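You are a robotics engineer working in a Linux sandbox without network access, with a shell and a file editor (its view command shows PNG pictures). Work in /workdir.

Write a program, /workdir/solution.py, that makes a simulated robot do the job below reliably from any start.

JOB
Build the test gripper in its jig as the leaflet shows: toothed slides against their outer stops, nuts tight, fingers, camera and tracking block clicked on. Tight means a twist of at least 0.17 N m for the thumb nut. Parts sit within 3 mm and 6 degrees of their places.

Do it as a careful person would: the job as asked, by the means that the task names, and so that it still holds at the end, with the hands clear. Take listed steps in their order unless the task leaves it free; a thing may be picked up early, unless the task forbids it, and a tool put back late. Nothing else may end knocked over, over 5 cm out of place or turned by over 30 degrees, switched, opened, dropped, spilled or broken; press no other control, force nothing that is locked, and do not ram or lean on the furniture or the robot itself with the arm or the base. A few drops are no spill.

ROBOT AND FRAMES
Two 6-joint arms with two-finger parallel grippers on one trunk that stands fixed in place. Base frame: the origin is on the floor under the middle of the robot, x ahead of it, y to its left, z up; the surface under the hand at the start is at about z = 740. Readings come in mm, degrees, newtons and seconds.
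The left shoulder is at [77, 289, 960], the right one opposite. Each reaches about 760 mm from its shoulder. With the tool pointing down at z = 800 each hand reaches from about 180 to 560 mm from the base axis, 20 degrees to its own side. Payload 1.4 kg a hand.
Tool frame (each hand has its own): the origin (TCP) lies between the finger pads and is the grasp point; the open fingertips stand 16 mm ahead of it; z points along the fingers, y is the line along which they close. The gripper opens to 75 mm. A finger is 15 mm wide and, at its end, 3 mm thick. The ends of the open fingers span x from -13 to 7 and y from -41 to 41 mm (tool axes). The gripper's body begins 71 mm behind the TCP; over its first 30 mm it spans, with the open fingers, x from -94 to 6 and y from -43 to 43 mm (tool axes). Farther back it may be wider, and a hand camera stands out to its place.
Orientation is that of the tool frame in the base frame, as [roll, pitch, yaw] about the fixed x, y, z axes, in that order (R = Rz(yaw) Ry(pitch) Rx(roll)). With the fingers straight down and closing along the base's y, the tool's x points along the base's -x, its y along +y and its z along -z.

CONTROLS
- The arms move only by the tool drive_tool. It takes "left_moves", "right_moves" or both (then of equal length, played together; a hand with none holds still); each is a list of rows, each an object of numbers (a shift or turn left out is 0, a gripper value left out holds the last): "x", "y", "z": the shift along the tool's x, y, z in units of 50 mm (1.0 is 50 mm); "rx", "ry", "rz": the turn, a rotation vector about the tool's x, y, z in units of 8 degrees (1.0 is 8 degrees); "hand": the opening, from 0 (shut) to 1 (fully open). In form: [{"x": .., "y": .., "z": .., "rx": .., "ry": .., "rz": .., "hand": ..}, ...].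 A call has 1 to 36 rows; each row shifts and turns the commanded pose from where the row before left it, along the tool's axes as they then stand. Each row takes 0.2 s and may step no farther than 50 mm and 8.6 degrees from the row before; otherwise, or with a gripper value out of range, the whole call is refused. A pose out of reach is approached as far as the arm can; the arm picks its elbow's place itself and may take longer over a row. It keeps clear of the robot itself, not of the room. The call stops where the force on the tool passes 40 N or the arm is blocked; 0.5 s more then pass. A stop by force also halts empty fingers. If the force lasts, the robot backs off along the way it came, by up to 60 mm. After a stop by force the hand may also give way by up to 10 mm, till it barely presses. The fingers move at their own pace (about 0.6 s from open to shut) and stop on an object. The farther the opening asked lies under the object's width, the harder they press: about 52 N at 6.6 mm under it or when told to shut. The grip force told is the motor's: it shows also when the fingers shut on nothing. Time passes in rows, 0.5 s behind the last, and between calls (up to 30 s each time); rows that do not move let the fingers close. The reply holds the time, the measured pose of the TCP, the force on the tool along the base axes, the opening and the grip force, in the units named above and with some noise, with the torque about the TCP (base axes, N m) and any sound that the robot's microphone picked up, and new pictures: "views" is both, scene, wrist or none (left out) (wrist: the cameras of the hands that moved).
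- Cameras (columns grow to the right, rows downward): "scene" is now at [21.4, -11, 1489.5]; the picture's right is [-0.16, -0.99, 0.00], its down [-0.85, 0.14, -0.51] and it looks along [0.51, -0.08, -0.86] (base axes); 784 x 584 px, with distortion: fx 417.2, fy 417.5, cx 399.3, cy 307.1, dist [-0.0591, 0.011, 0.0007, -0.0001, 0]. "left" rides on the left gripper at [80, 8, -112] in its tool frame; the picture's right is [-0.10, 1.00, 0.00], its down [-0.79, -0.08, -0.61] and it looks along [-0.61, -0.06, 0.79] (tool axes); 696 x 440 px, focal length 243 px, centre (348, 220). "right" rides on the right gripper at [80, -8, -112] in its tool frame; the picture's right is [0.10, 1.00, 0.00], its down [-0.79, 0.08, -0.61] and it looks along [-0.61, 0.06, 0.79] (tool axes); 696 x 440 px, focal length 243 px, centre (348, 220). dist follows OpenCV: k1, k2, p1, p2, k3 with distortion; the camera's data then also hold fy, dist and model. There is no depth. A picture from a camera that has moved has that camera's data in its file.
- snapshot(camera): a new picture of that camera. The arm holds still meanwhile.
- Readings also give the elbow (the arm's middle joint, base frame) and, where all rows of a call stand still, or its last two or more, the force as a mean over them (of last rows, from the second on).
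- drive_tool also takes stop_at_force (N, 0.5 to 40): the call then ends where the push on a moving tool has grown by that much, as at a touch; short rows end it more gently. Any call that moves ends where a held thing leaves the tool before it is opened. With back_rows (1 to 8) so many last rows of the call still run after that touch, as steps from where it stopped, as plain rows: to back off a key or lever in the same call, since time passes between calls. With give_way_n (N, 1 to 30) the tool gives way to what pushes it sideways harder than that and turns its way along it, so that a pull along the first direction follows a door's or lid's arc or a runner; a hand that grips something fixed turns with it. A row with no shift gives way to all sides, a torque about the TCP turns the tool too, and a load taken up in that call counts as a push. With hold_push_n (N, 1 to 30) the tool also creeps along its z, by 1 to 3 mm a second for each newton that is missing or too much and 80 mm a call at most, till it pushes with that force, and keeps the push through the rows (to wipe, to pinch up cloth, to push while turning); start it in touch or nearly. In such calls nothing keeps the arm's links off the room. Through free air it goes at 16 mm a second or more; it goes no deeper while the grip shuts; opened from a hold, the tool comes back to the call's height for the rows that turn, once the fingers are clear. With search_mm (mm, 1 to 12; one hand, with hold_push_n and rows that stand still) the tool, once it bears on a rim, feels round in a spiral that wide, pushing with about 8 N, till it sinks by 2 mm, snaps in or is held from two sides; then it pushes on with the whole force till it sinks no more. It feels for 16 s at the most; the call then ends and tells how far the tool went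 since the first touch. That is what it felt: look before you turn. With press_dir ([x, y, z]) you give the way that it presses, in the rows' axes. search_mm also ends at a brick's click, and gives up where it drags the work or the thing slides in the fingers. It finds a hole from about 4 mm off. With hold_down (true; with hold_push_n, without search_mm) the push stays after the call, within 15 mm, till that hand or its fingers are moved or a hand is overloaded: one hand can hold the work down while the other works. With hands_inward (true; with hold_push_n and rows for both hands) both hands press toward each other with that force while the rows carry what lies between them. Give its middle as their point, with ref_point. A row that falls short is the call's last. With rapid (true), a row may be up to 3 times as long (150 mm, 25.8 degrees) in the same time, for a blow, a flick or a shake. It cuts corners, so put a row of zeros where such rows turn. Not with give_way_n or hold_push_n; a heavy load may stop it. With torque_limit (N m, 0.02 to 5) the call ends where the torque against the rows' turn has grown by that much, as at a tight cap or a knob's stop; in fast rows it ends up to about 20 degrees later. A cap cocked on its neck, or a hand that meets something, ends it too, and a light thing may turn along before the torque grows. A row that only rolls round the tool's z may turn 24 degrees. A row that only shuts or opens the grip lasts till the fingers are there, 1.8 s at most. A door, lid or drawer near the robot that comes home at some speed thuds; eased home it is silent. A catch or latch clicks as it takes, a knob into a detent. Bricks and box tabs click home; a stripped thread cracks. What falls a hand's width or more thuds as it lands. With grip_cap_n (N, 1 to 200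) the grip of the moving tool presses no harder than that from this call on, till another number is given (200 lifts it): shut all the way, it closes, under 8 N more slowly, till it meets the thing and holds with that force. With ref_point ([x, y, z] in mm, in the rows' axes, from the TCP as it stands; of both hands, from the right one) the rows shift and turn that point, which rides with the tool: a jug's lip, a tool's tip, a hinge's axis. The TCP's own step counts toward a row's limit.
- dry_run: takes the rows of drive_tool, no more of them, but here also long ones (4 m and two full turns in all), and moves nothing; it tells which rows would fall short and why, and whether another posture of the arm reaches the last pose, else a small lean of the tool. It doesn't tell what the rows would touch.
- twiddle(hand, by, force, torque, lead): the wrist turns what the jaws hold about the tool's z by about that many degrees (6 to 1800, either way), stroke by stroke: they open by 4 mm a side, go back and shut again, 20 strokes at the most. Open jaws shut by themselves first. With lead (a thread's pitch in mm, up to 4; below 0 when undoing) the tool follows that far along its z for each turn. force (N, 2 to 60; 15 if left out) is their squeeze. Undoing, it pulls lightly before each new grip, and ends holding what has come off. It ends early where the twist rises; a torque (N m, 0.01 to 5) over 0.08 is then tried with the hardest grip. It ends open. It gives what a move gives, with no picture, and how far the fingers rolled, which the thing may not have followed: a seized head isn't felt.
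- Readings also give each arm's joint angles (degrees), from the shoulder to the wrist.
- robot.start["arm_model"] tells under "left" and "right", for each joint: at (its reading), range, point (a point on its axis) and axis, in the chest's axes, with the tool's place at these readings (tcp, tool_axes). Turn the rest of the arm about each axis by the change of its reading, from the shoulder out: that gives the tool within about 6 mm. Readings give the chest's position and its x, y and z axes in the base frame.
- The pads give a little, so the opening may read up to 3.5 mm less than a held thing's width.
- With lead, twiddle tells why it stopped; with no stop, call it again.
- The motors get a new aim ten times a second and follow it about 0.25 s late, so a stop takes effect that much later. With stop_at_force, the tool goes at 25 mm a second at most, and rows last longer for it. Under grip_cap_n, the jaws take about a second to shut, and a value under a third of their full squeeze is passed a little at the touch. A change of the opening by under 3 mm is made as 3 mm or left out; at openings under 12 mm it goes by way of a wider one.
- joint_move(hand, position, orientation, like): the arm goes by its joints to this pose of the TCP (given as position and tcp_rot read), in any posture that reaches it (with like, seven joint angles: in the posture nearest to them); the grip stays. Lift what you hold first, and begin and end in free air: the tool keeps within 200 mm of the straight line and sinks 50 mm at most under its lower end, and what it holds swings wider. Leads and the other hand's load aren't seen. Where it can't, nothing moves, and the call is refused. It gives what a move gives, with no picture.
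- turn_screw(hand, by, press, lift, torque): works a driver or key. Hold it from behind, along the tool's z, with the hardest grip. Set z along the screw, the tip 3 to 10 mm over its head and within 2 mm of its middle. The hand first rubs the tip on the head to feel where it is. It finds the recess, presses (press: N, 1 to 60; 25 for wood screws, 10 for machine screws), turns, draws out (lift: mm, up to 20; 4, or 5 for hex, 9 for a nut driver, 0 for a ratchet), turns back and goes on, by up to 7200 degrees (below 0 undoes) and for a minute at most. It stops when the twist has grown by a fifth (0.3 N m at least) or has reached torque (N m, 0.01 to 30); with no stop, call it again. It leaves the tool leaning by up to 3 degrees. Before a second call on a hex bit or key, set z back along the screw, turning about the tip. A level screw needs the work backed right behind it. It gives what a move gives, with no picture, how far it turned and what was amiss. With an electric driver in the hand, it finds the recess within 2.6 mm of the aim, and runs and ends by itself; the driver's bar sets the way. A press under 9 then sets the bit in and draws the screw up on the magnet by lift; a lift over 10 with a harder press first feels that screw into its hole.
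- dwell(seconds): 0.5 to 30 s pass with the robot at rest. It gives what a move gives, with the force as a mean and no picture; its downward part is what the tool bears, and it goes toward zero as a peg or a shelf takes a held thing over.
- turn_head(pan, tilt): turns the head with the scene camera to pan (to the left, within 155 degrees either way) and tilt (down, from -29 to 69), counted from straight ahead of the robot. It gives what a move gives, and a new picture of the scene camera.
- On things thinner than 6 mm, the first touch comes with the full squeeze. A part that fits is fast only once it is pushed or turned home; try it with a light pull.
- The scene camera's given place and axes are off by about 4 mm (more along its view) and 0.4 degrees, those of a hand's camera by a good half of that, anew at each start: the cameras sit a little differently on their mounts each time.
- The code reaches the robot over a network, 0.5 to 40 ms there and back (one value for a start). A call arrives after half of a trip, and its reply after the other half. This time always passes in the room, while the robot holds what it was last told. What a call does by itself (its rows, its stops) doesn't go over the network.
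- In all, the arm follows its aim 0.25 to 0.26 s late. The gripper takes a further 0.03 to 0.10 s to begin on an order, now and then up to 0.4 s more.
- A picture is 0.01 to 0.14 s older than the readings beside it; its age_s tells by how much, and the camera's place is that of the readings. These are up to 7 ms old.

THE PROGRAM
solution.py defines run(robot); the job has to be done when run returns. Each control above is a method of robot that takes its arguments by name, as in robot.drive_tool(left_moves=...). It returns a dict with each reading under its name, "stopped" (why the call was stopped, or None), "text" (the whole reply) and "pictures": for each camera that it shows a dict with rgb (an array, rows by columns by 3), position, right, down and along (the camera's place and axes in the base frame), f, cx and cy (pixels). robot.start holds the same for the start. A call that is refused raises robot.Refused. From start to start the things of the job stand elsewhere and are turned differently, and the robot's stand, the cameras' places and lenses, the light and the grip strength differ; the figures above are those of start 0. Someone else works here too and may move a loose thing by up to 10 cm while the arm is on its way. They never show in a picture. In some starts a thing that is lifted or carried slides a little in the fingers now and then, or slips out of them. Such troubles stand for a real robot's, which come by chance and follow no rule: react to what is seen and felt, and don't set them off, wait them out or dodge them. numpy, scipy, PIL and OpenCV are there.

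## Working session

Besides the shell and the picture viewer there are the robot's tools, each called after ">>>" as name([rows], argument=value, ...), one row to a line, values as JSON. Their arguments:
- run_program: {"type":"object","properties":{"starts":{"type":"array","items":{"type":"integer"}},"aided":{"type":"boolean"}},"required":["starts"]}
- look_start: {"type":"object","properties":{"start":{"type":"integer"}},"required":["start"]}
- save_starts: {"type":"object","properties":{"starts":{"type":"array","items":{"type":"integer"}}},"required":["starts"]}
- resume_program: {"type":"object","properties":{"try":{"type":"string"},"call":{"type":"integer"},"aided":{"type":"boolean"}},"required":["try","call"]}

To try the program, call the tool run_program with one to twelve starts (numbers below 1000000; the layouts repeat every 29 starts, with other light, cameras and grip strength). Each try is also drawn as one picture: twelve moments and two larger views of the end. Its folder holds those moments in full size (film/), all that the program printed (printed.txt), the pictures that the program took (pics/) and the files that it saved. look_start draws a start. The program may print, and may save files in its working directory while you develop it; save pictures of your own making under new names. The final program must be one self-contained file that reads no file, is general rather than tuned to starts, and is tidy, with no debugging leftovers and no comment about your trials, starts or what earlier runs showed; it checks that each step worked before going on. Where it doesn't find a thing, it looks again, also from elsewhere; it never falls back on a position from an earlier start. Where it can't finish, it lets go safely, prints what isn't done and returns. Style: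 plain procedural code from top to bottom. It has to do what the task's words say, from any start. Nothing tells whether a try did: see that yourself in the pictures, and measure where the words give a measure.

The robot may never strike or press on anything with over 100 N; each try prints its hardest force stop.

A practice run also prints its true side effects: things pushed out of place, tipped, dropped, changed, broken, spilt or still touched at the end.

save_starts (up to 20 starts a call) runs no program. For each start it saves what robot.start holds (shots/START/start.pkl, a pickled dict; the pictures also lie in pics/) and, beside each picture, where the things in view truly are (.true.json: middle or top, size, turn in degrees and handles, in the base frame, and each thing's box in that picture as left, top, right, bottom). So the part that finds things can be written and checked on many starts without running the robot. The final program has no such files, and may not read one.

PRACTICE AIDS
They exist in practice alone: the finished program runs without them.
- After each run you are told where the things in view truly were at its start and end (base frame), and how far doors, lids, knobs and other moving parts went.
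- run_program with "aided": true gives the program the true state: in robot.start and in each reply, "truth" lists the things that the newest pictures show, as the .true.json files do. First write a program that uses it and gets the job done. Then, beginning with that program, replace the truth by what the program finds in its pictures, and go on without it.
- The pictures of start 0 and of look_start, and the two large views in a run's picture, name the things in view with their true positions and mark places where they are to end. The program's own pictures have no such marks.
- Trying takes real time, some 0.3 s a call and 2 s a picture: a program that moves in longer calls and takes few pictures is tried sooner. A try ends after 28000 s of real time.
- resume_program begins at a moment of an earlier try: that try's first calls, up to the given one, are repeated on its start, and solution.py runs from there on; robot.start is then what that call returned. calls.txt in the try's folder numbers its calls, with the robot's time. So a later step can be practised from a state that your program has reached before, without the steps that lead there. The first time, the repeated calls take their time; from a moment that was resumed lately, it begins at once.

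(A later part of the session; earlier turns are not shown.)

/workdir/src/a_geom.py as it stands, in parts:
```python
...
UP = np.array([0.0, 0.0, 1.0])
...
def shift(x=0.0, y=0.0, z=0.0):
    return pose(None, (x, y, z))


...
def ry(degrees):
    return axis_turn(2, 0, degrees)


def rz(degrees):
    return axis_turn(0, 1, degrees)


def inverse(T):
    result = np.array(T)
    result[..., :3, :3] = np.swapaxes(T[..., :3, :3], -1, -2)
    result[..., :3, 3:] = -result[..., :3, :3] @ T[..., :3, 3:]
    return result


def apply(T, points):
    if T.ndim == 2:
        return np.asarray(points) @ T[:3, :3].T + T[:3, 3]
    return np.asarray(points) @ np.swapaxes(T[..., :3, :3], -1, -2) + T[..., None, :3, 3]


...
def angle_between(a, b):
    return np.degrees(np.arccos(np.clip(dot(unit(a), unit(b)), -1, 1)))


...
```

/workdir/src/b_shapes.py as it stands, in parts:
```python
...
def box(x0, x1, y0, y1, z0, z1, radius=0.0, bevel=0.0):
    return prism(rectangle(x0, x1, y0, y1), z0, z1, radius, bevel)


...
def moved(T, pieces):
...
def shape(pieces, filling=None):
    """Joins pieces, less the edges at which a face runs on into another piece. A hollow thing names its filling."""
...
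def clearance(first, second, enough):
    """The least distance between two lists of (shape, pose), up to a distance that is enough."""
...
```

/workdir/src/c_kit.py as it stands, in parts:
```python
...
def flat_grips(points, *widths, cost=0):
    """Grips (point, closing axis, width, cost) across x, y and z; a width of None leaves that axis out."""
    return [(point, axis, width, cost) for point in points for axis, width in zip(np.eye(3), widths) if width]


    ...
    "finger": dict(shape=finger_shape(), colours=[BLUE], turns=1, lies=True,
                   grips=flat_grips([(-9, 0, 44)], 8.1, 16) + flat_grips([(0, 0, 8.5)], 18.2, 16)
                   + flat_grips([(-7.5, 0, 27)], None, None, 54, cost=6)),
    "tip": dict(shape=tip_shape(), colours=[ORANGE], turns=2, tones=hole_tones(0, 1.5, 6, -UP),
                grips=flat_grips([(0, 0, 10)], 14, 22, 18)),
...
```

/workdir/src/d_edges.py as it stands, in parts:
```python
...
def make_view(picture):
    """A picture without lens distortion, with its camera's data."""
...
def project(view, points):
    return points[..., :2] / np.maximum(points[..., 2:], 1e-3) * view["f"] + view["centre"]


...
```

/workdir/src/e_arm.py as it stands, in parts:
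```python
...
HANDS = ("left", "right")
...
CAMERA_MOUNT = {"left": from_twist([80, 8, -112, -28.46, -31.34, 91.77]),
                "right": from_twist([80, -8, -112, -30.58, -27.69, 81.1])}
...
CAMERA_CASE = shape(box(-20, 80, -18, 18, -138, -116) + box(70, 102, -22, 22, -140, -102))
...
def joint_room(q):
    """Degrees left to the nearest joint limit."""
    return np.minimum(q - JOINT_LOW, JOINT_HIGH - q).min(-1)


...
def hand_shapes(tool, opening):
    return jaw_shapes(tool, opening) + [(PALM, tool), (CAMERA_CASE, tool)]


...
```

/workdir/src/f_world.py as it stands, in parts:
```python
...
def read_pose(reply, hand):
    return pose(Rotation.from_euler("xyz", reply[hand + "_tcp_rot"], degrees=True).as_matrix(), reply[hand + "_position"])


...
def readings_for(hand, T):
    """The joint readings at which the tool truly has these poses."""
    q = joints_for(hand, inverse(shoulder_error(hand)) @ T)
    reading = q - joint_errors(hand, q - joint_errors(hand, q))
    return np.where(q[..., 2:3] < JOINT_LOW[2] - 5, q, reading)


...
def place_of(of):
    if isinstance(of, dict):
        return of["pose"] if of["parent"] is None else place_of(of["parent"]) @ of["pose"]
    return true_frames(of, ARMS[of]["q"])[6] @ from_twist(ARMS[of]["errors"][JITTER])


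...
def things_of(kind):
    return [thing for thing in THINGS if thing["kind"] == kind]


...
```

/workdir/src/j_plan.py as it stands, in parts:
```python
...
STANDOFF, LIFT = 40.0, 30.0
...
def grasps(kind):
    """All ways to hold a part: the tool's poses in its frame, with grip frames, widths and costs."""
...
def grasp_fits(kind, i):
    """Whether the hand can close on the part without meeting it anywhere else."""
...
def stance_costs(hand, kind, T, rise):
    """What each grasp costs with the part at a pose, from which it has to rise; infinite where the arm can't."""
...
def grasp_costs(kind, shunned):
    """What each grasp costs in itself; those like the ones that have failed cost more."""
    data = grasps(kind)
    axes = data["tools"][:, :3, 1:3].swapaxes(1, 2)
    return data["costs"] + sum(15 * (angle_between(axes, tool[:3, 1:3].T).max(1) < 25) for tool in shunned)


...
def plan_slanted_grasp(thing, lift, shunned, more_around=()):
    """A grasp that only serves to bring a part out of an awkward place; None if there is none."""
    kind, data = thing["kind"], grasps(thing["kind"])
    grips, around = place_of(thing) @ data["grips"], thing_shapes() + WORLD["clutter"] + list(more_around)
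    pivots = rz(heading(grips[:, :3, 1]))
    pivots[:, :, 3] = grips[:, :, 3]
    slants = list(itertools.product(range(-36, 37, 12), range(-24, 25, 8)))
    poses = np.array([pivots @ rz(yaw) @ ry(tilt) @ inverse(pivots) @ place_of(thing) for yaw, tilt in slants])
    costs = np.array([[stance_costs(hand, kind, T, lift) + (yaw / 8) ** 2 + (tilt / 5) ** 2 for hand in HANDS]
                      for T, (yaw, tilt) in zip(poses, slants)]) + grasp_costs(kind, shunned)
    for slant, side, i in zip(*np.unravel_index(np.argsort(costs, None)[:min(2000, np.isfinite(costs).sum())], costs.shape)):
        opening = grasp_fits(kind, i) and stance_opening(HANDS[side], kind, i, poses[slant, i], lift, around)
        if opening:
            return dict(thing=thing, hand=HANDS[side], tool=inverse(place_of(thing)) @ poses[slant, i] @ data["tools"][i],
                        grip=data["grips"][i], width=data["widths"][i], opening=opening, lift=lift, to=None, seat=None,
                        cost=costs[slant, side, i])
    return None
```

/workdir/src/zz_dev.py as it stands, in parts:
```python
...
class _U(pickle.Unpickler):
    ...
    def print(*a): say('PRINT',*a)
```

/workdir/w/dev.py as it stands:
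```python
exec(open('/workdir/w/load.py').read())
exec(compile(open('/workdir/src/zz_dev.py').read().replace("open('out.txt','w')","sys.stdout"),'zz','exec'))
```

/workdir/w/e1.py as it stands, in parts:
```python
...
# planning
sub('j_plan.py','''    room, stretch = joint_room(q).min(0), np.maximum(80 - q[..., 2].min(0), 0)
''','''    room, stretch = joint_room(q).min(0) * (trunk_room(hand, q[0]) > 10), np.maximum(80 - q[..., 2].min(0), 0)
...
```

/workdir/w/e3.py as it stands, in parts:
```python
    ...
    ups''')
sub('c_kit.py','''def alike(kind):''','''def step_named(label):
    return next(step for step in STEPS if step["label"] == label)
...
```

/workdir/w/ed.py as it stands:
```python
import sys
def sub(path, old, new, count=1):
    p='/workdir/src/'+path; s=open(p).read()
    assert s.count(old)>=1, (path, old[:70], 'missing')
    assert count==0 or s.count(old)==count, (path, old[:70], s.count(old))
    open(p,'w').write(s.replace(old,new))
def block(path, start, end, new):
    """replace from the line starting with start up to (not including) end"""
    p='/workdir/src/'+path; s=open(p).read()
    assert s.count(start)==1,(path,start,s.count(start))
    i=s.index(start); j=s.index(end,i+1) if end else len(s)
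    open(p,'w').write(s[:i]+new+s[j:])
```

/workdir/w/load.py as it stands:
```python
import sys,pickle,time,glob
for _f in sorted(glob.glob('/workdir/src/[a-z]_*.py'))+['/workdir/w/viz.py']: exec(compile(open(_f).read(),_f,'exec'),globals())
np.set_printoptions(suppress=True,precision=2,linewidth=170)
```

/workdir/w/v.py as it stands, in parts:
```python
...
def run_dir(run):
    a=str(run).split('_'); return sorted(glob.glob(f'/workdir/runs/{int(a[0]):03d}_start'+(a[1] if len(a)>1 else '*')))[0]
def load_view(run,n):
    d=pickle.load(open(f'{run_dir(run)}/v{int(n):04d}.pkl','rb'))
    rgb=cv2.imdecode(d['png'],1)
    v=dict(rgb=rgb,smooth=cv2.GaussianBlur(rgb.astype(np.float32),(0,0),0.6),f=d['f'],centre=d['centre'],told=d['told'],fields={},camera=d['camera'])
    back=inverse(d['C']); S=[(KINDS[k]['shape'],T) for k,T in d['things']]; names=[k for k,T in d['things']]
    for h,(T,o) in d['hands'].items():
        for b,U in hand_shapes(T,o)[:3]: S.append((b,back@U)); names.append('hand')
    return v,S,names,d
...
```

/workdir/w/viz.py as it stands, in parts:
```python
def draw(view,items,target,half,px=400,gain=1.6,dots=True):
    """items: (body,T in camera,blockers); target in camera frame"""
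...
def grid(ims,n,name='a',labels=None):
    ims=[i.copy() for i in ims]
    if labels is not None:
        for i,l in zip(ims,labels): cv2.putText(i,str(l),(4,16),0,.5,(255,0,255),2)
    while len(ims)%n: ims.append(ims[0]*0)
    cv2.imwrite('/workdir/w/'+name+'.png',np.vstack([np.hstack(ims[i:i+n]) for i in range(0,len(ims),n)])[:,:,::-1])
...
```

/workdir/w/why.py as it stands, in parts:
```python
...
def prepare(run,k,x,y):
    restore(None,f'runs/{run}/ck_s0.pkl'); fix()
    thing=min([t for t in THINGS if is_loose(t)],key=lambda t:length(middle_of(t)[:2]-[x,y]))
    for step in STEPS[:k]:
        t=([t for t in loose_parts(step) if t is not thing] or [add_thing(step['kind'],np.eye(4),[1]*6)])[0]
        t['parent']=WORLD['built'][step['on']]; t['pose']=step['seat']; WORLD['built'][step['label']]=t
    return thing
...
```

```bash
cd /workdir; cat > w/t6.py <<'EOF'
exec(open('/workdir/w/why.py').read().split("if __name__=='__main__':\n  for a")[0])
for a in sys.argv[1:]:
    run,k,x,y=a.split(':'); thing=prepare(run,int(k),float(x),float(y)); kind=thing['kind']; data=grasps(kind); T=place_of(thing)
    print(a,T[:3].round(2).tolist())
    table=[(t['shape'],t['pose']) for t in things_of('table')]
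    for hand in ['right']:
        tools=T@data['tools']; q=readings_for(hand,tools); ok=(joint_room(q)>0)&(tools[:,2,2]<0)
        for i in np.flatnonzero(ok):
            d=-(inverse(data['grips'][i])@data['tools'][i])[2,3]
            if d<10: continue
            cl=[round(clearance([s],table,30),1) for s in hand_shapes(tools[i],data['widths'][i]+7)]
            if min(cl)>-6: print(data['grips'][i][:3,3],data['widths'][i],'d',d.round(),'lean',angle_between(tools[i][:3,2],-UP).round(),q[i].round(),cl,grasp_fits(kind,i),stance_costs(hand,kind,T,LIFT)[i].round())
EOF
python3 w/t6.py 047_start5:12:649:-390 047_start6:12:619:-46 049_start13:12:695:-316
```

```text
047_start5:12:649:-390 [[0.14, 0.0, 0.99, 622.09], [0.99, -0.0, -0.14, -383.83], [0.0, 1.0, -0.0, 747.99]]
[-9.  0. 44.] 8.1 d 11.0 lean 50.0 [-10.  59.  82. -15.  87.  -0.] [-2.0, -2.0, 30, 1.4] False inf
[-9.  0. 44.] 8.1 d 14.0 lean 50.0 [-10.  58.  83. -15.  87.  -0.] [-0.1, -0.1, 30, 3.3] False inf
[-9.  0. 44.] 8.1 d 11.0 lean 40.0 [-10.  63.  66.   7.  87.  -1.] [-1.7, -1.7, 30, 28.1] False inf
[-9.  0. 44.] 8.1 d 14.0 lean 40.0 [-10.  63.  67.   7.  87.  -1.] [0.6, 0.6, 30, 30] False 3.0
[-9.  0. 44.] 8.1 d 11.0 lean 30.0 [-10.  75.  37.  34.  87.  -1.] [-1.1, -1.1, 30, 30] False inf
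[-9.  0. 44.] 8.1 d 14.0 lean 30.0 [-10.  74.  39.  33.  87.  -1.] [1.5, 1.5, 30, 30] False 24.0
[0.  0.  8.5] 18.2 d 11.0 lean 50.0 [ -9.  53.  95. -22.  87.   0.] [-2.0, -2.0, 30, 1.4] True inf
[0.  0.  8.5] 18.2 d 14.0 lean 50.0 [ -9.  52.  96. -22.  87.   0.] [-0.1, -0.1, 30, 3.3] True inf
[0.  0.  8.5] 18.2 d 11.0 lean 40.0 [-9. 56. 82. -1. 87.  0.] [-1.7, -1.7, 30, 28.1] True inf
[0.  0.  8.5] 18.2 d 14.0 lean 40.0 [-9. 55. 82. -1. 87.  0.] [0.6, 0.6, 30, 30] True 3.0
[0.  0.  8.5] 18.2 d 11.0 lean 30.0 [-9. 62. 63. 21. 88.  0.] [-1.1, -1.1, 30, 30] True inf
[0.  0.  8.5] 18.2 d 14.0 lean 30.0 [-9. 62. 64. 21. 88.  0.] [1.5, 1.5, 30, 30] True 3.0
[0.  0.  8.5] 18.2 d 11.0 lean 20.0 [-9. 80. 25. 51. 88.  0.] [-0.3, -0.3, 30, 30] False inf
[0.  0.  8.5] 18.2 d 14.0 lean 20.0 [-9. 79. 27. 51. 88.  0.] [2.6, 2.6, 30, 30] True inf
047_start6:12:619:-46 [[0.88, 0.0, 0.48, 607.68], [0.48, -0.0, -0.88, -21.46], [0.0, 1.0, -0.0, 747.88]]
[-7.5  0.  27. ] 54.0 d 11.0 lean 50.0 [ 23.  59.  82. -10.  84.  -4.] [-2.2, -2.1, 30, 1.2] True inf
[-7.5  0.  27. ] 54.0 d 14.0 lean 50.0 [ 23.  59.  83. -10.  84.  -4.] [-0.2, -0.2, 30, 3.1] True inf
[-7.5  0.  27. ] 54.0 d 11.0 lean 40.0 [23. 63. 67. 12. 85. -4.] [-1.9, -1.8, 30, 27.9] True inf
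[-7.5  0.  27. ] 54.0 d 14.0 lean 40.0 [23. 63. 68. 11. 85. -4.] [0.4, 0.5, 30, 30] True inf
[-7.5  0.  27. ] 54.0 d 11.0 lean 30.0 [23. 74. 41. 37. 86. -5.] [-1.3, -1.2, 30, 30] True inf
[-7.5  0.  27. ] 54.0 d 14.0 lean 30.0 [23. 73. 42. 37. 86. -5.] [1.3, 1.4, 30, 30] True 15.0
049_start13:12:695:-316 [[-0.55, -0.0, 0.84, 671.26], [0.84, -0.0, 0.55, -329.0], [0.0, 1.0, 0.0, 747.89]]
[-9.  0. 44.] 8.1 d 11.0 lean 50.0 [ -7.  74.  48.  13.  59. -33.] [-2.1, -2.1, 30, 1.2] False inf
[-9.  0. 44.] 8.1 d 14.0 lean 50.0 [ -7.  73.  50.  13.  59. -33.] [-0.2, -0.2, 30, 3.1] False inf
[0.  0.  8.5] 18.2 d 11.0 lean 50.0 [ -9.  65.  67.   4.  58. -34.] [-2.1, -2.1, 30, 1.2] True inf
[0.  0.  8.5] 18.2 d 14.0 lean 50.0 [ -9.  64.  68.   4.  58. -34.] [-0.2, -0.2, 30, 3.1] True inf
[0.  0.  8.5] 18.2 d 11.0 lean 40.0 [ -7.  71.  50.  25.  64. -37.] [-1.8, -1.8, 30, 27.9] True inf
[0.  0.  8.5] 18.2 d 14.0 lean 40.0 [ -7.  70.  51.  25.  64. -37.] [0.5, 0.5, 30, 30] True inf
```

```bash
cd /workdir/w && python3 - <<'EOF'
from ed import *
sub('c_kit.py','''grips=flat_grips([(-9, 0, 44)], 8.1, 16) + flat_grips([(0, 0, 8.5)], 18.2, 16)
                   + flat_grips([(-7.5, 0, 27)], None, None, 54, cost=6)),''',
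'''grips=flat_grips([(-9, 0, 44)], 8.1, 16) + flat_grips([(0, 0, 8.5)], 18.2, 16)
                   + flat_grips([(-9, -3, 44), (-9, 3, 44)], 8.1, cost=4) + flat_grips([(0, -3, 8.5), (0, 3, 8.5)], 18.2, cost=4)
                   + flat_grips([(-7.5, -3, 27), (-7.5, 3, 27)], None, None, 54, cost=8)),''')
sub('j_plan.py','''    slants = list(itertools.product(range(-36, 37, 12), range(-24, 25, 8)))
    poses = np.array([pivots @ rz(yaw) @ ry(tilt) @ inverse(pivots) @ place_of(thing) for yaw, tilt in slants])
    costs = np.array([[stance_costs(hand, kind, T, lift) + (yaw / 8) ** 2 + (tilt / 5) ** 2 for hand in HANDS]
                      for T, (yaw, tilt) in zip(poses, slants)]) + grasp_costs(kind, shunned)
''','''    slants = list(itertools.product(range(-36, 37, 12), range(-24, 25, 12), (0, 2.5)))
    poses = np.array([shift(z=up) @ pivots @ rz(yaw) @ ry(tilt) @ inverse(pivots) @ place_of(thing) for yaw, tilt, up in slants])
    costs = np.array([[stance_costs(hand, kind, T, lift) + (yaw / 8) ** 2 + (tilt / 5) ** 2 + 2 * up for hand in HANDS]
                      for T, (yaw, tilt, up) in zip(poses, slants)]) + grasp_costs(kind, shunned)
''')
EOF
cd /workdir; (python3 w/feas.py 047_start{0..7} > w/f1.txt 2>&1 &  python3 w/feas.py 049_start{12,13,14,16,17,18,19} > w/f2.txt 2>&1; wait); cat w/f1.txt w/f2.txt | sed -E 's/ ser.*(cov:[^ ]*) nut.*(fin:[^ ]* fin:.*)/ \1 \2/'
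```

```text
_start0 [539 -76] cov:r16 fin:r32>l23 fin:r43>r9 tip:r26 tip:r27 9s
_start1 [491  32] cov:l20 fin:r34>r23 fin:r43>r9 tip:r21 tip:l29 8s
_start2 [542 -77] cov:l28 fin:r34>l23 fin:r43>r7 tip:r17 tip:r10 11s
_start3 [485 -20] cov:l31 fin:r43>l8 fin:r46>r5 tip:r17 tip:r21 8s
_start4 [498 -22] cov:l14 fin:r43>l9 fin:r47>r8 tip:l16 tip:r12 8s
_start5 [533  27] ser:l25>l10 car:r16 dec:l12 pin:l13 sli:r32(q53) sli:r15 cov:SLANTl36[w23 skew17 lean51]>l17 nut:l12/l12 nut:l8/l18 blo:l11(q58) cam:r26>r14 fin:r36>l23 fin:r63>r39>l13 tip:l16 tip:r25 11s
_start6 [502  81] cov:l13 fin:r25 fin:r80>r39>l9 tip:l7 tip:SLANTr42[w22 skew24 lean50]>l13 8s
_start7 [500  75] cov:l10 fin:r28 fin:r43>l9 tip:l7 tip:r20 4s
start12 [497 -74] cov:l20 fin:r26 fin:r44>r6 tip:r19 tip:SLANTl21[w14 skew24 lean40]>r7 10s
start13 [547 -72] cov:r21 fin:r44>r12 fin:r72>l39>r9 tip:r28 tip:r27 13s
start14 [546  76] cov:l30 fin:r32>l23 fin:r58>r39>l12 tip:l15 tip:SLANTr17[w14 skew0 lean50]>l18 15s
start16 [ 496 -119] ser:r13 car:r7 dec:r8 pin:l28>r6 sli:r10 sli:r5 cov:FAIL[[733.0, 89.0]] nut:r6/r16 nut:r2/r18 blo:l33>r10 cam:r14 fin:r25 fin:r34>r1 tip:r16 tip:r17 8s
start17 [500 -23] cov:l27 fin:r37>l10 fin:r68>r39>r7 tip:r21 tip:r20 9s
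start18 [488 -19] cov:l12 fin:r36 fin:r43>r11 tip:l15 tip:r10 6s
start19 [545 -28] cov:l26 fin:r23 fin:r58>l39>r11 tip:r23 tip:SLANTr19[w14 skew12 lean50]>r17 7s
```

```bash
cd /workdir; python3 - <<'EOF'
import json,numpy as np
rows=[]
for k in range(29):
    d=json.load(open(f'/workdir/shots/{k}/pics/000_scene.true.json'))
    for t in d['things']:
        x,y,z=t['centre']; r=np.hypot(x-60,abs(y)-300)
        if t['name'] not in('tennis ball','gripper housing') and r>615: rows.append((round(r),k,t['name'][-8:],x,y,t['yaw']))
for r in sorted(rows,reverse=True): print(r,end=' ')
EOF
```

```text
(703, 16, 'ed cover', 730.0, 87.0, 63.0) (702, 5, 'ed cover', 698.0, 6.0, 87.0) (695, 25, 'ng block', 721.0, -85.0, -126.0) (685, 6, 'ingertip', 678.0, -4.0, 52.0) (682, 8, 'ed cover', 730.0, 170.0, -58.0) (678, 25, 'r finger', 732.0, -208.0, 112.0) (676, 28, 'ng block', 672.0, 13.0, 15.0) (667, 14, 'ingertip', 669.0, -27.0, -62.0) (663, 3, 'ed cover', 657.0, 12.0, -166.0) (657, 25, 'ed cover', 714.0, 235.0, 96.0) (656, 21, 'ed cover', 650.0, 13.0, -34.0) (653, 24, 'ide deck', 655.0, -30.0, 29.0) (652, 13, 'vo motor', 656.0, 35.0, -20.0) (645, 0, 'ingertip', 670.0, -91.0, -125.0) (644, 20, 'r finger', 702.0, -254.0, -176.0) (643, 19, 'ingertip', 686.0, -155.0, -32.0) (643, 17, 'ed cover', 630.0, -2.0, -74.0) (639, 19, 'ingertip', 657.0, -72.0, -48.0) (637, 5, 'ingertip', 681.0, -160.0, 62.0) (636, 23, 'ed cover', 638.0, 34.0, 106.0) (634, 13, 'r finger', 694.0, -312.0, 124.0) (634, 0, 'ide deck', 688.0, 214.0, -138.0) (632, 9, 'ed cover', 650.0, 74.0, 18.0) (627, 24, 'ingertip', 667.0, -144.0, -141.0) (627, 19, 'ed cover', 677.0, 190.0, -56.0) (621, 14, 'ed cover', 678.0, 239.0, -179.0) (620, 23, 'vo motor', 673.0, 206.0, 153.0) (617, 9, 'r finger', 676.0, -265.0, -106.0) (617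, 1, 'ed cover', 636.0, 80.0, 60.0) 
```

```bash
cd /workdir; cat > w/t7.py <<'EOF'
exec(open('/workdir/w/dev.py').read())
CUBE=lambda h: shape(moved(CAMERA_MOUNT[h],box(-11,11,-11,11,-22,0)))
ims=[]
for k,cam,h in ((0,'scene','left'),(0,'scene','right'),(0,'left','right'),(0,'right','left'),(3,'left','right'),(3,'right','left'),(7,'left','right'),(7,'right','left')):
    s=pickle.load(open(f'/workdir/shots/{k}/start.pkl','rb')); v=make_view(s['pictures'][cam]); T=inverse(v['told'])@read_pose(s,h)
    c=apply(T,np.array([60,0,-115.])); print(c.round(),project(v,c).round())
    ims.append(draw(v,[(CAMERA_CASE,T,[])],c,70,370,dots=False))
grid(ims,4,'a',[str(i) for i in range(8)])
EOF
python3 w/t7.py; ls runs/049_start19/film | head -20
```

```text
[-150.   22.  455.] [261. 327.]
[113. -20. 422.] [510. 287.]
[-269.   50.  -25.] [-65382458.  12085807.]
[264.  24.  81.] [1141.  293.]
[-661.   25.  -21.] [-1.61e+08  6.03e+06]
[647. 111. 116.] [1702.  452.]
[-714.   56.   44.] [-3602.   527.]
[711.  97.  50.] [3794.  688.]
00_0s.png
01_40s.png
02_131s.png
03_208s.png
04_287s.png
05_412s.png
06_628s.png
07_774s.png
08_930s.png
09_1148s.png
10_1459s.png
11_1625s.png
```

View /workdir/w/a.png

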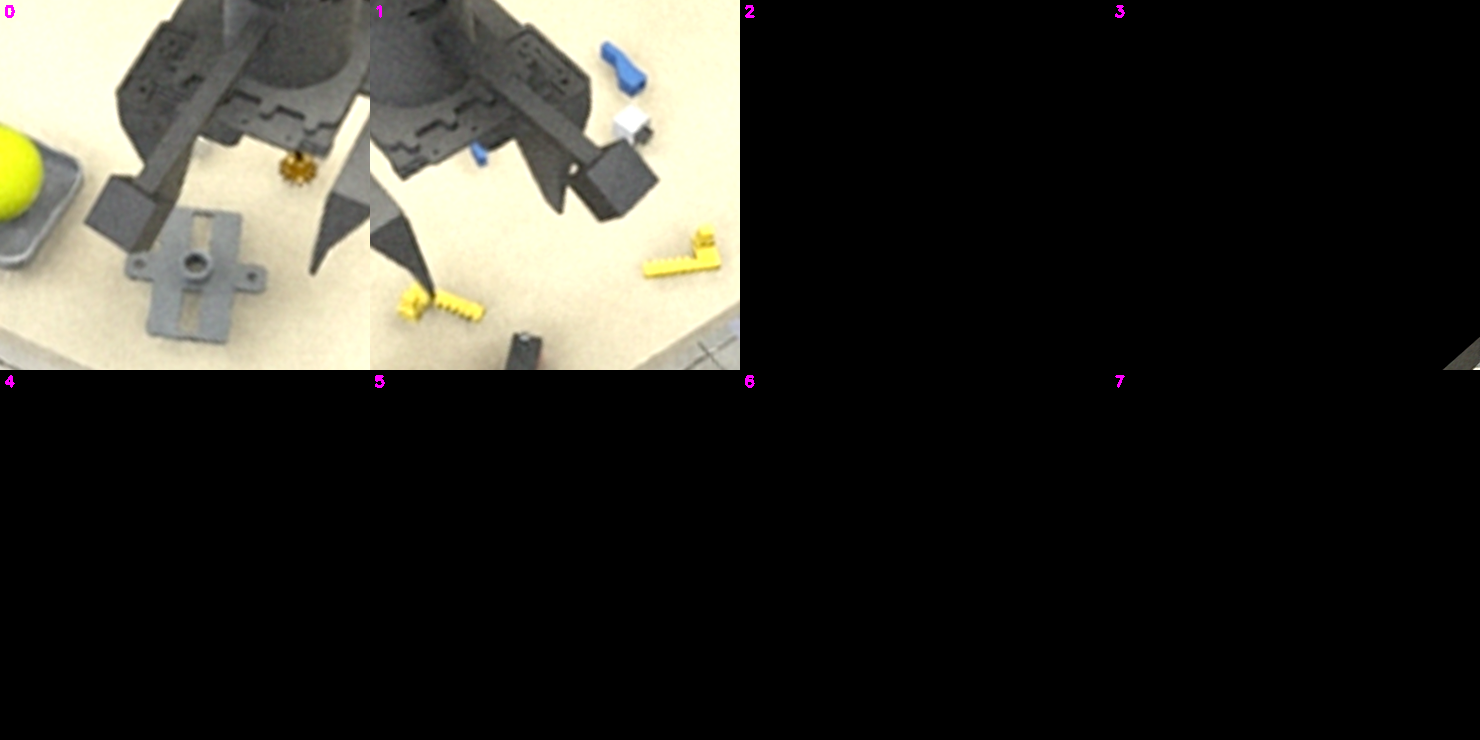

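```bash
cd /workdir; cat > w/t7.py <<'EOF'
exec(open('/workdir/w/v.py').read().split("if __name__")[0])
CUBE=lambda h: shape(moved(CAMERA_MOUNT[h],box(-11,11,-11,11,-22,0)))
ims=[];raw=[]
for run in ('49_12','49_19'):
    for f in sorted(glob.glob(run_dir(run)+'/v0[12]*.pkl')):
        if pickle.load(open(f,'rb'))['camera']=='scene': break
    v,S,nm,d=load_view(run,f[-8:-4])
    for h in HANDS:
        T=inverse(d['C'])@d['hands'][h][0]; c=apply(T,np.array([70,0,-115.]))
        ims.append(draw(v,[(CUBE(h),T,[])],c,50,370)); raw.append(draw(v,[(CAMERA_CASE,T,[])],c,50,370))
grid(ims+raw,4,'a',[str(i) for i in range(8)])
EOF
python3 w/t7.py
```

```text
(no output)
```

View /workdir/w/a.png

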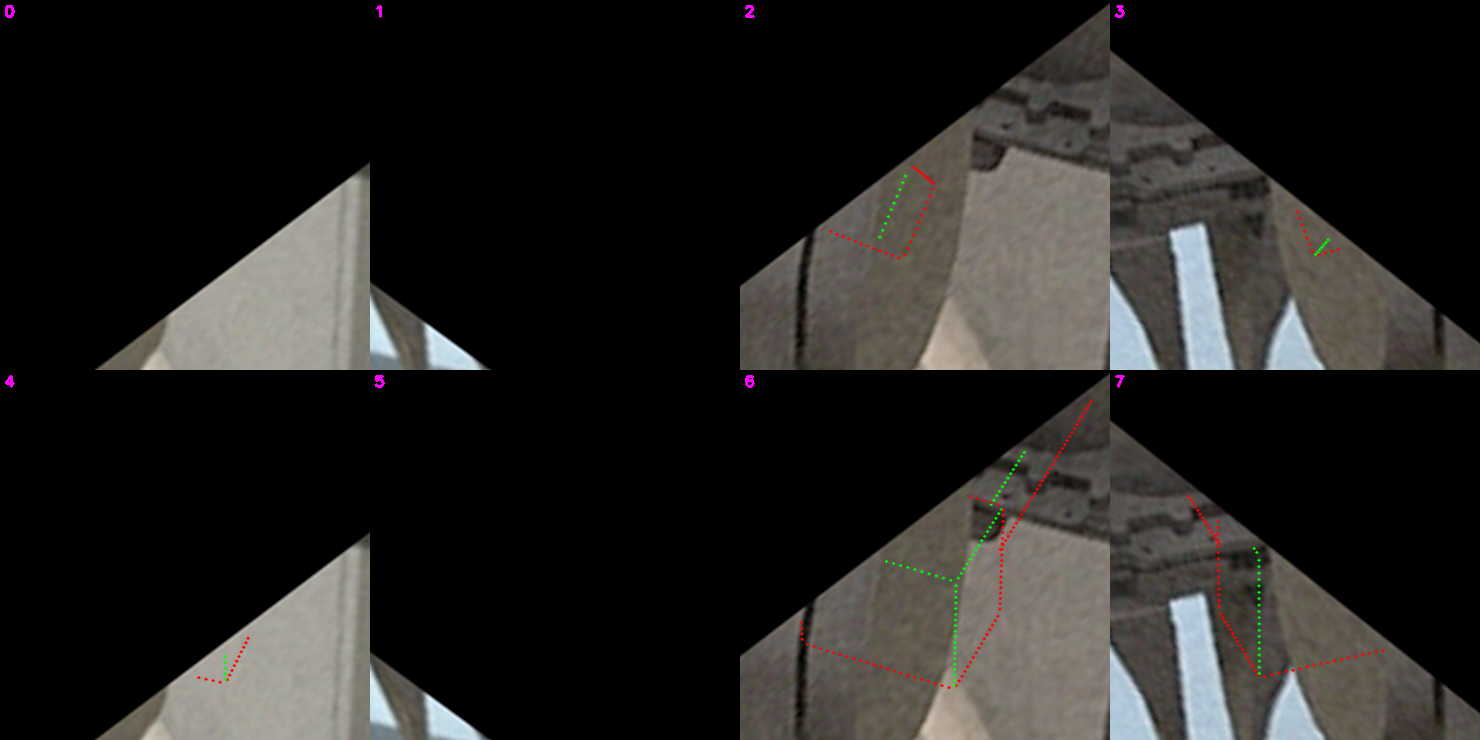

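```bash
cd /workdir; wc -l src/*.py; cat src/j_plan.py
```

```text
   151 src/a_geom.py
   203 src/b_shapes.py
   255 src/c_kit.py
   187 src/d_edges.py
   112 src/e_arm.py
   278 src/f_world.py
   214 src/g_find.py
   158 src/h_move.py
   266 src/i_look.py
   162 src/j_plan.py
   298 src/k_work.py
    73 src/l_nuts.py
   206 src/m_job.py
    56 src/zz_dev.py
  2619 total
# ---------------------------------------------------------------------------
# Planning grasps: which hand takes a part how, and where it is set down to be taken anew
# ---------------------------------------------------------------------------

PAD_DEPTHS = {4: 0.0, 8: 1.0, 11: 3.0, 14: 7.0}  # how far toward the fingertips the grip point lies, and its cost
STANDOFF, LIFT = 40.0, 30.0
REGRASP_COST = 25.0


def grasps(kind):
    """All ways to hold a part: the tool's poses in its frame, with grip frames, widths and costs."""
    if "grasps" not in KINDS[kind]:
        rows = [(shift(*point) @ turn_onto(Y_AXIS, axis) @ rz(flip) @ ry(angle), depth, width, cost + PAD_DEPTHS[depth])
                for point, axis, width, cost in KINDS[kind]["grips"] for flip in (0, 180)
                for angle in range(0, 360, 10) for depth in PAD_DEPTHS]
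        grips, depths, widths, costs = (np.array(column) for column in zip(*rows))
        tools = grips @ np.array([shift(1.5, 0, -depth) for depth in depths])
        KINDS[kind]["grasps"] = dict(tools=tools, grips=grips, widths=widths, costs=costs, fits={})
    return KINDS[kind]["grasps"]


def grasp_fits(kind, i):
    """Whether the hand can close on the part without meeting it anywhere else."""
    data = grasps(kind)
    if i not in data["fits"]:
        part = [(KINDS[kind]["shape"], np.eye(4))]
        data["fits"][i] = all(clearance(hand_shapes(data["tools"][i], data["widths"][i] + spare), part, 2.0) > 1.3
                              for spare in (4, 12))
    return data["fits"][i]


def standoff(tool):
    return shift(*STANDOFF * unit(UP - tool[:3, 2])) @ tool


def stance_costs(hand, kind, T, rise):
    """What each grasp costs with the part at a pose, from which it has to rise; infinite where the arm can't."""
    data = grasps(kind)
    tools, costs = T @ data["tools"], np.full(len(data["tools"]), np.inf)
    i = np.flatnonzero(tools[:, 2, 2] < 0.02)
    i = i[joint_room(joints_for(hand, tools[i])) > -8]
    i = i[apply(tools[i], HAND_CORNERS * [1, 0.5, 1])[..., 2].min(1) > TABLE + 0.5]
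    q = np.array([readings_for(hand, shift(z=z) @ tools[i]) for z in (0, rise)])
    room, stretch = joint_room(q).min(0) * (trunk_room(hand, q[0]) > 10), np.maximum(80 - q[..., 2].min(0), 0)
    lean = angle_between(tools[i, :3, 2], -UP)
    costs[i] = np.where(room > 5, (lean / 25) ** 2 + (np.maximum(18 - room, 0) / 3) ** 2 + (stretch / 17) ** 3, np.inf)
    return costs


def stance_opening(hand, kind, i, T, rise, around):
    """How wide the jaws may open with the part at a pose; None if the hand has no room there or on its way."""
    data, body = grasps(kind), KINDS[kind]["shape"]
    tool, width = T @ data["tools"][i], data["widths"][i]
    poses = [tool, between(tool, standoff(tool), 0.4), shift(z=rise / 2) @ tool, standoff(tool)]
    readings = readings_for(hand, np.array(poses))
    if joint_room(readings).min() < 2 or trunk_room(hand, readings).min() < 0:
        return None
    for spare in (18, 12, 7):
        opening = min(width + spare, WIDE_OPEN)
        if (all(clearance(arm_shapes(hand, q, opening)[-7:], around, margin) >= margin
                for q, margin in zip(readings, (1.5, 2.5, 2.5, 6)))
                and all(clearance(hand_shapes(U, opening), [(body, T)], 1.0) > 0.8 for U in poses[1::2])):
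            return opening
    return None


def free_spots(thing, count):
    """Clear places on the table to set a part down, one each near a few points that the hands reach well."""
    table = things_of("table")[0]
    grid = np.array([[x, y, TABLE + 8] for x in np.arange(table["pose"][0, 3] - 300, 520, 15)
                     for y in np.arange(-420, 421, 15.0)])
    room = np.min([distance_to(body, apply(inverse(T), grid))
                   for body, T in thing_shapes(thing, table) + WORLD["clutter"]], 0) - thing["shape"]["reach"]
    costs = [np.where(room > 8, np.linalg.norm(grid[:, :2] - wish, axis=1) - 4 * np.minimum(room, 55), np.inf)
             for wish in ((370, 0), (390, -280), (390, 280))[:count]]
    return [grid[cost.argmin(), :2] for cost in costs if np.isfinite(cost.min())]


def cheapest_chain(costs, goals, usable):
    """The cheapest list of (hold, from, to) from the first place to one of the goals.
    costs[place, hold] gets struck out where usable(place, hold) says no."""
    while True:
        left, levels = np.where(goals, 0, np.inf), []
        for _ in range(1 if goals[1:].all() else 4):
            left[0] = np.inf
            onward = costs + left[:, None]
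            through = costs + onward.min(0) + REGRASP_COST
            levels.append((through.argmin(1), onward.argmin(0)))
            left = np.where(goals, 0, through.min(1))
        if not np.isfinite(left[0]):
            return None
        chain, place = [], 0
        for holds, places in levels[::-1]:
            if not goals[place]:
                chain.append((holds[place], place, places[holds[place]]))
                place = chain[-1][2]
        failed = next(((place, hold) for hold, *ends in chain for place in ends if not usable(place, hold)), None)
        if failed is None:
            return chain
        costs[failed] = np.inf


def grasp_costs(kind, shunned):
    """What each grasp costs in itself; those like the ones that have failed cost more."""
    data = grasps(kind)
    axes = data["tools"][:, :3, 1:3].swapaxes(1, 2)
    return data["costs"] + sum(15 * (angle_between(axes, tool[:3, 1:3].T).max(1) < 25) for tool in shunned)


def plan_grasp(thing, lift, seats, rise, shunned):
    """The next carry on a part's way to one of its seats; None if there is no way."""
    kind, data = thing["kind"], grasps(thing["kind"])
    count, around = len(data["tools"]), thing_shapes(thing) + WORLD["clutter"]
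    for regrasping in (False, True):
        places = [(place_of(thing), lift)] + [(seat, rise) for seat in seats]
        for spot in free_spots(thing, 3) if regrasping else []:
            places += [(shift(*spot, TABLE) @ rz(yaw) @ rest, LIFT) for rest in steady_poses(kind) for yaw in range(0, 360, 30)]
        goals = np.isin(np.arange(len(places)) - 1, range(len(seats)))
        costs = np.array([np.concatenate([stance_costs(hand, kind, *place) for hand in HANDS]) for place in places], np.float32)
        costs += np.tile(grasp_costs(kind, shunned), 2) / 2
        costs[goals] *= 2
        openings = {}

        def usable(place, hold):
            hand, i = HANDS[hold // count], hold % count
            if not grasp_fits(kind, i):
                costs[:, i::count] = np.inf
                return False
            if (place, hold) not in openings:
                openings[place, hold] = stance_opening(hand, kind, i, *places[place], around)
            return openings[place, hold] is not None

        chain = cheapest_chain(costs, goals, usable)
        if chain:
            hold, _, end = chain[0]
            i, cost = hold % count, costs[0, hold] + costs[end, hold]
            if regrasping or cost < REGRASP_COST + 10:
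                return dict(thing=thing, hand=HANDS[hold // count], tool=data["tools"][i], grip=data["grips"][i],
                            width=data["widths"][i], opening=openings[0, hold], release=openings[end, hold], lift=lift,
                            to=places[end][0], seat=end - 1 if goals[end] else None, cost=cost + REGRASP_COST * len(chain))
    return None


def plan_slanted_grasp(thing, lift, shunned, more_around=()):
    """A grasp that only serves to bring a part out of an awkward place; None if there is none."""
    kind, data = thing["kind"], grasps(thing["kind"])
    grips, around = place_of(thing) @ data["grips"], thing_shapes() + WORLD["clutter"] + list(more_around)
    pivots = rz(heading(grips[:, :3, 1]))
    pivots[:, :, 3] = grips[:, :, 3]
    slants = list(itertools.product(range(-36, 37, 12), range(-24, 25, 12), (0, 2.5)))
    poses = np.array([shift(z=up) @ pivots @ rz(yaw) @ ry(tilt) @ inverse(pivots) @ place_of(thing) for yaw, tilt, up in slants])
    costs = np.array([[stance_costs(hand, kind, T, lift) + (yaw / 8) ** 2 + (tilt / 5) ** 2 + 2 * up for hand in HANDS]
                      for T, (yaw, tilt, up) in zip(poses, slants)]) + grasp_costs(kind, shunned)
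    for slant, side, i in zip(*np.unravel_index(np.argsort(costs, None)[:min(2000, np.isfinite(costs).sum())], costs.shape)):
        opening = grasp_fits(kind, i) and stance_opening(HANDS[side], kind, i, poses[slant, i], lift, around)
        if opening:
            return dict(thing=thing, hand=HANDS[side], tool=inverse(place_of(thing)) @ poses[slant, i] @ data["tools"][i],
                        grip=data["grips"][i], width=data["widths"][i], opening=opening, lift=lift, to=None, seat=None,
                        cost=costs[slant, side, i])
    return None
```

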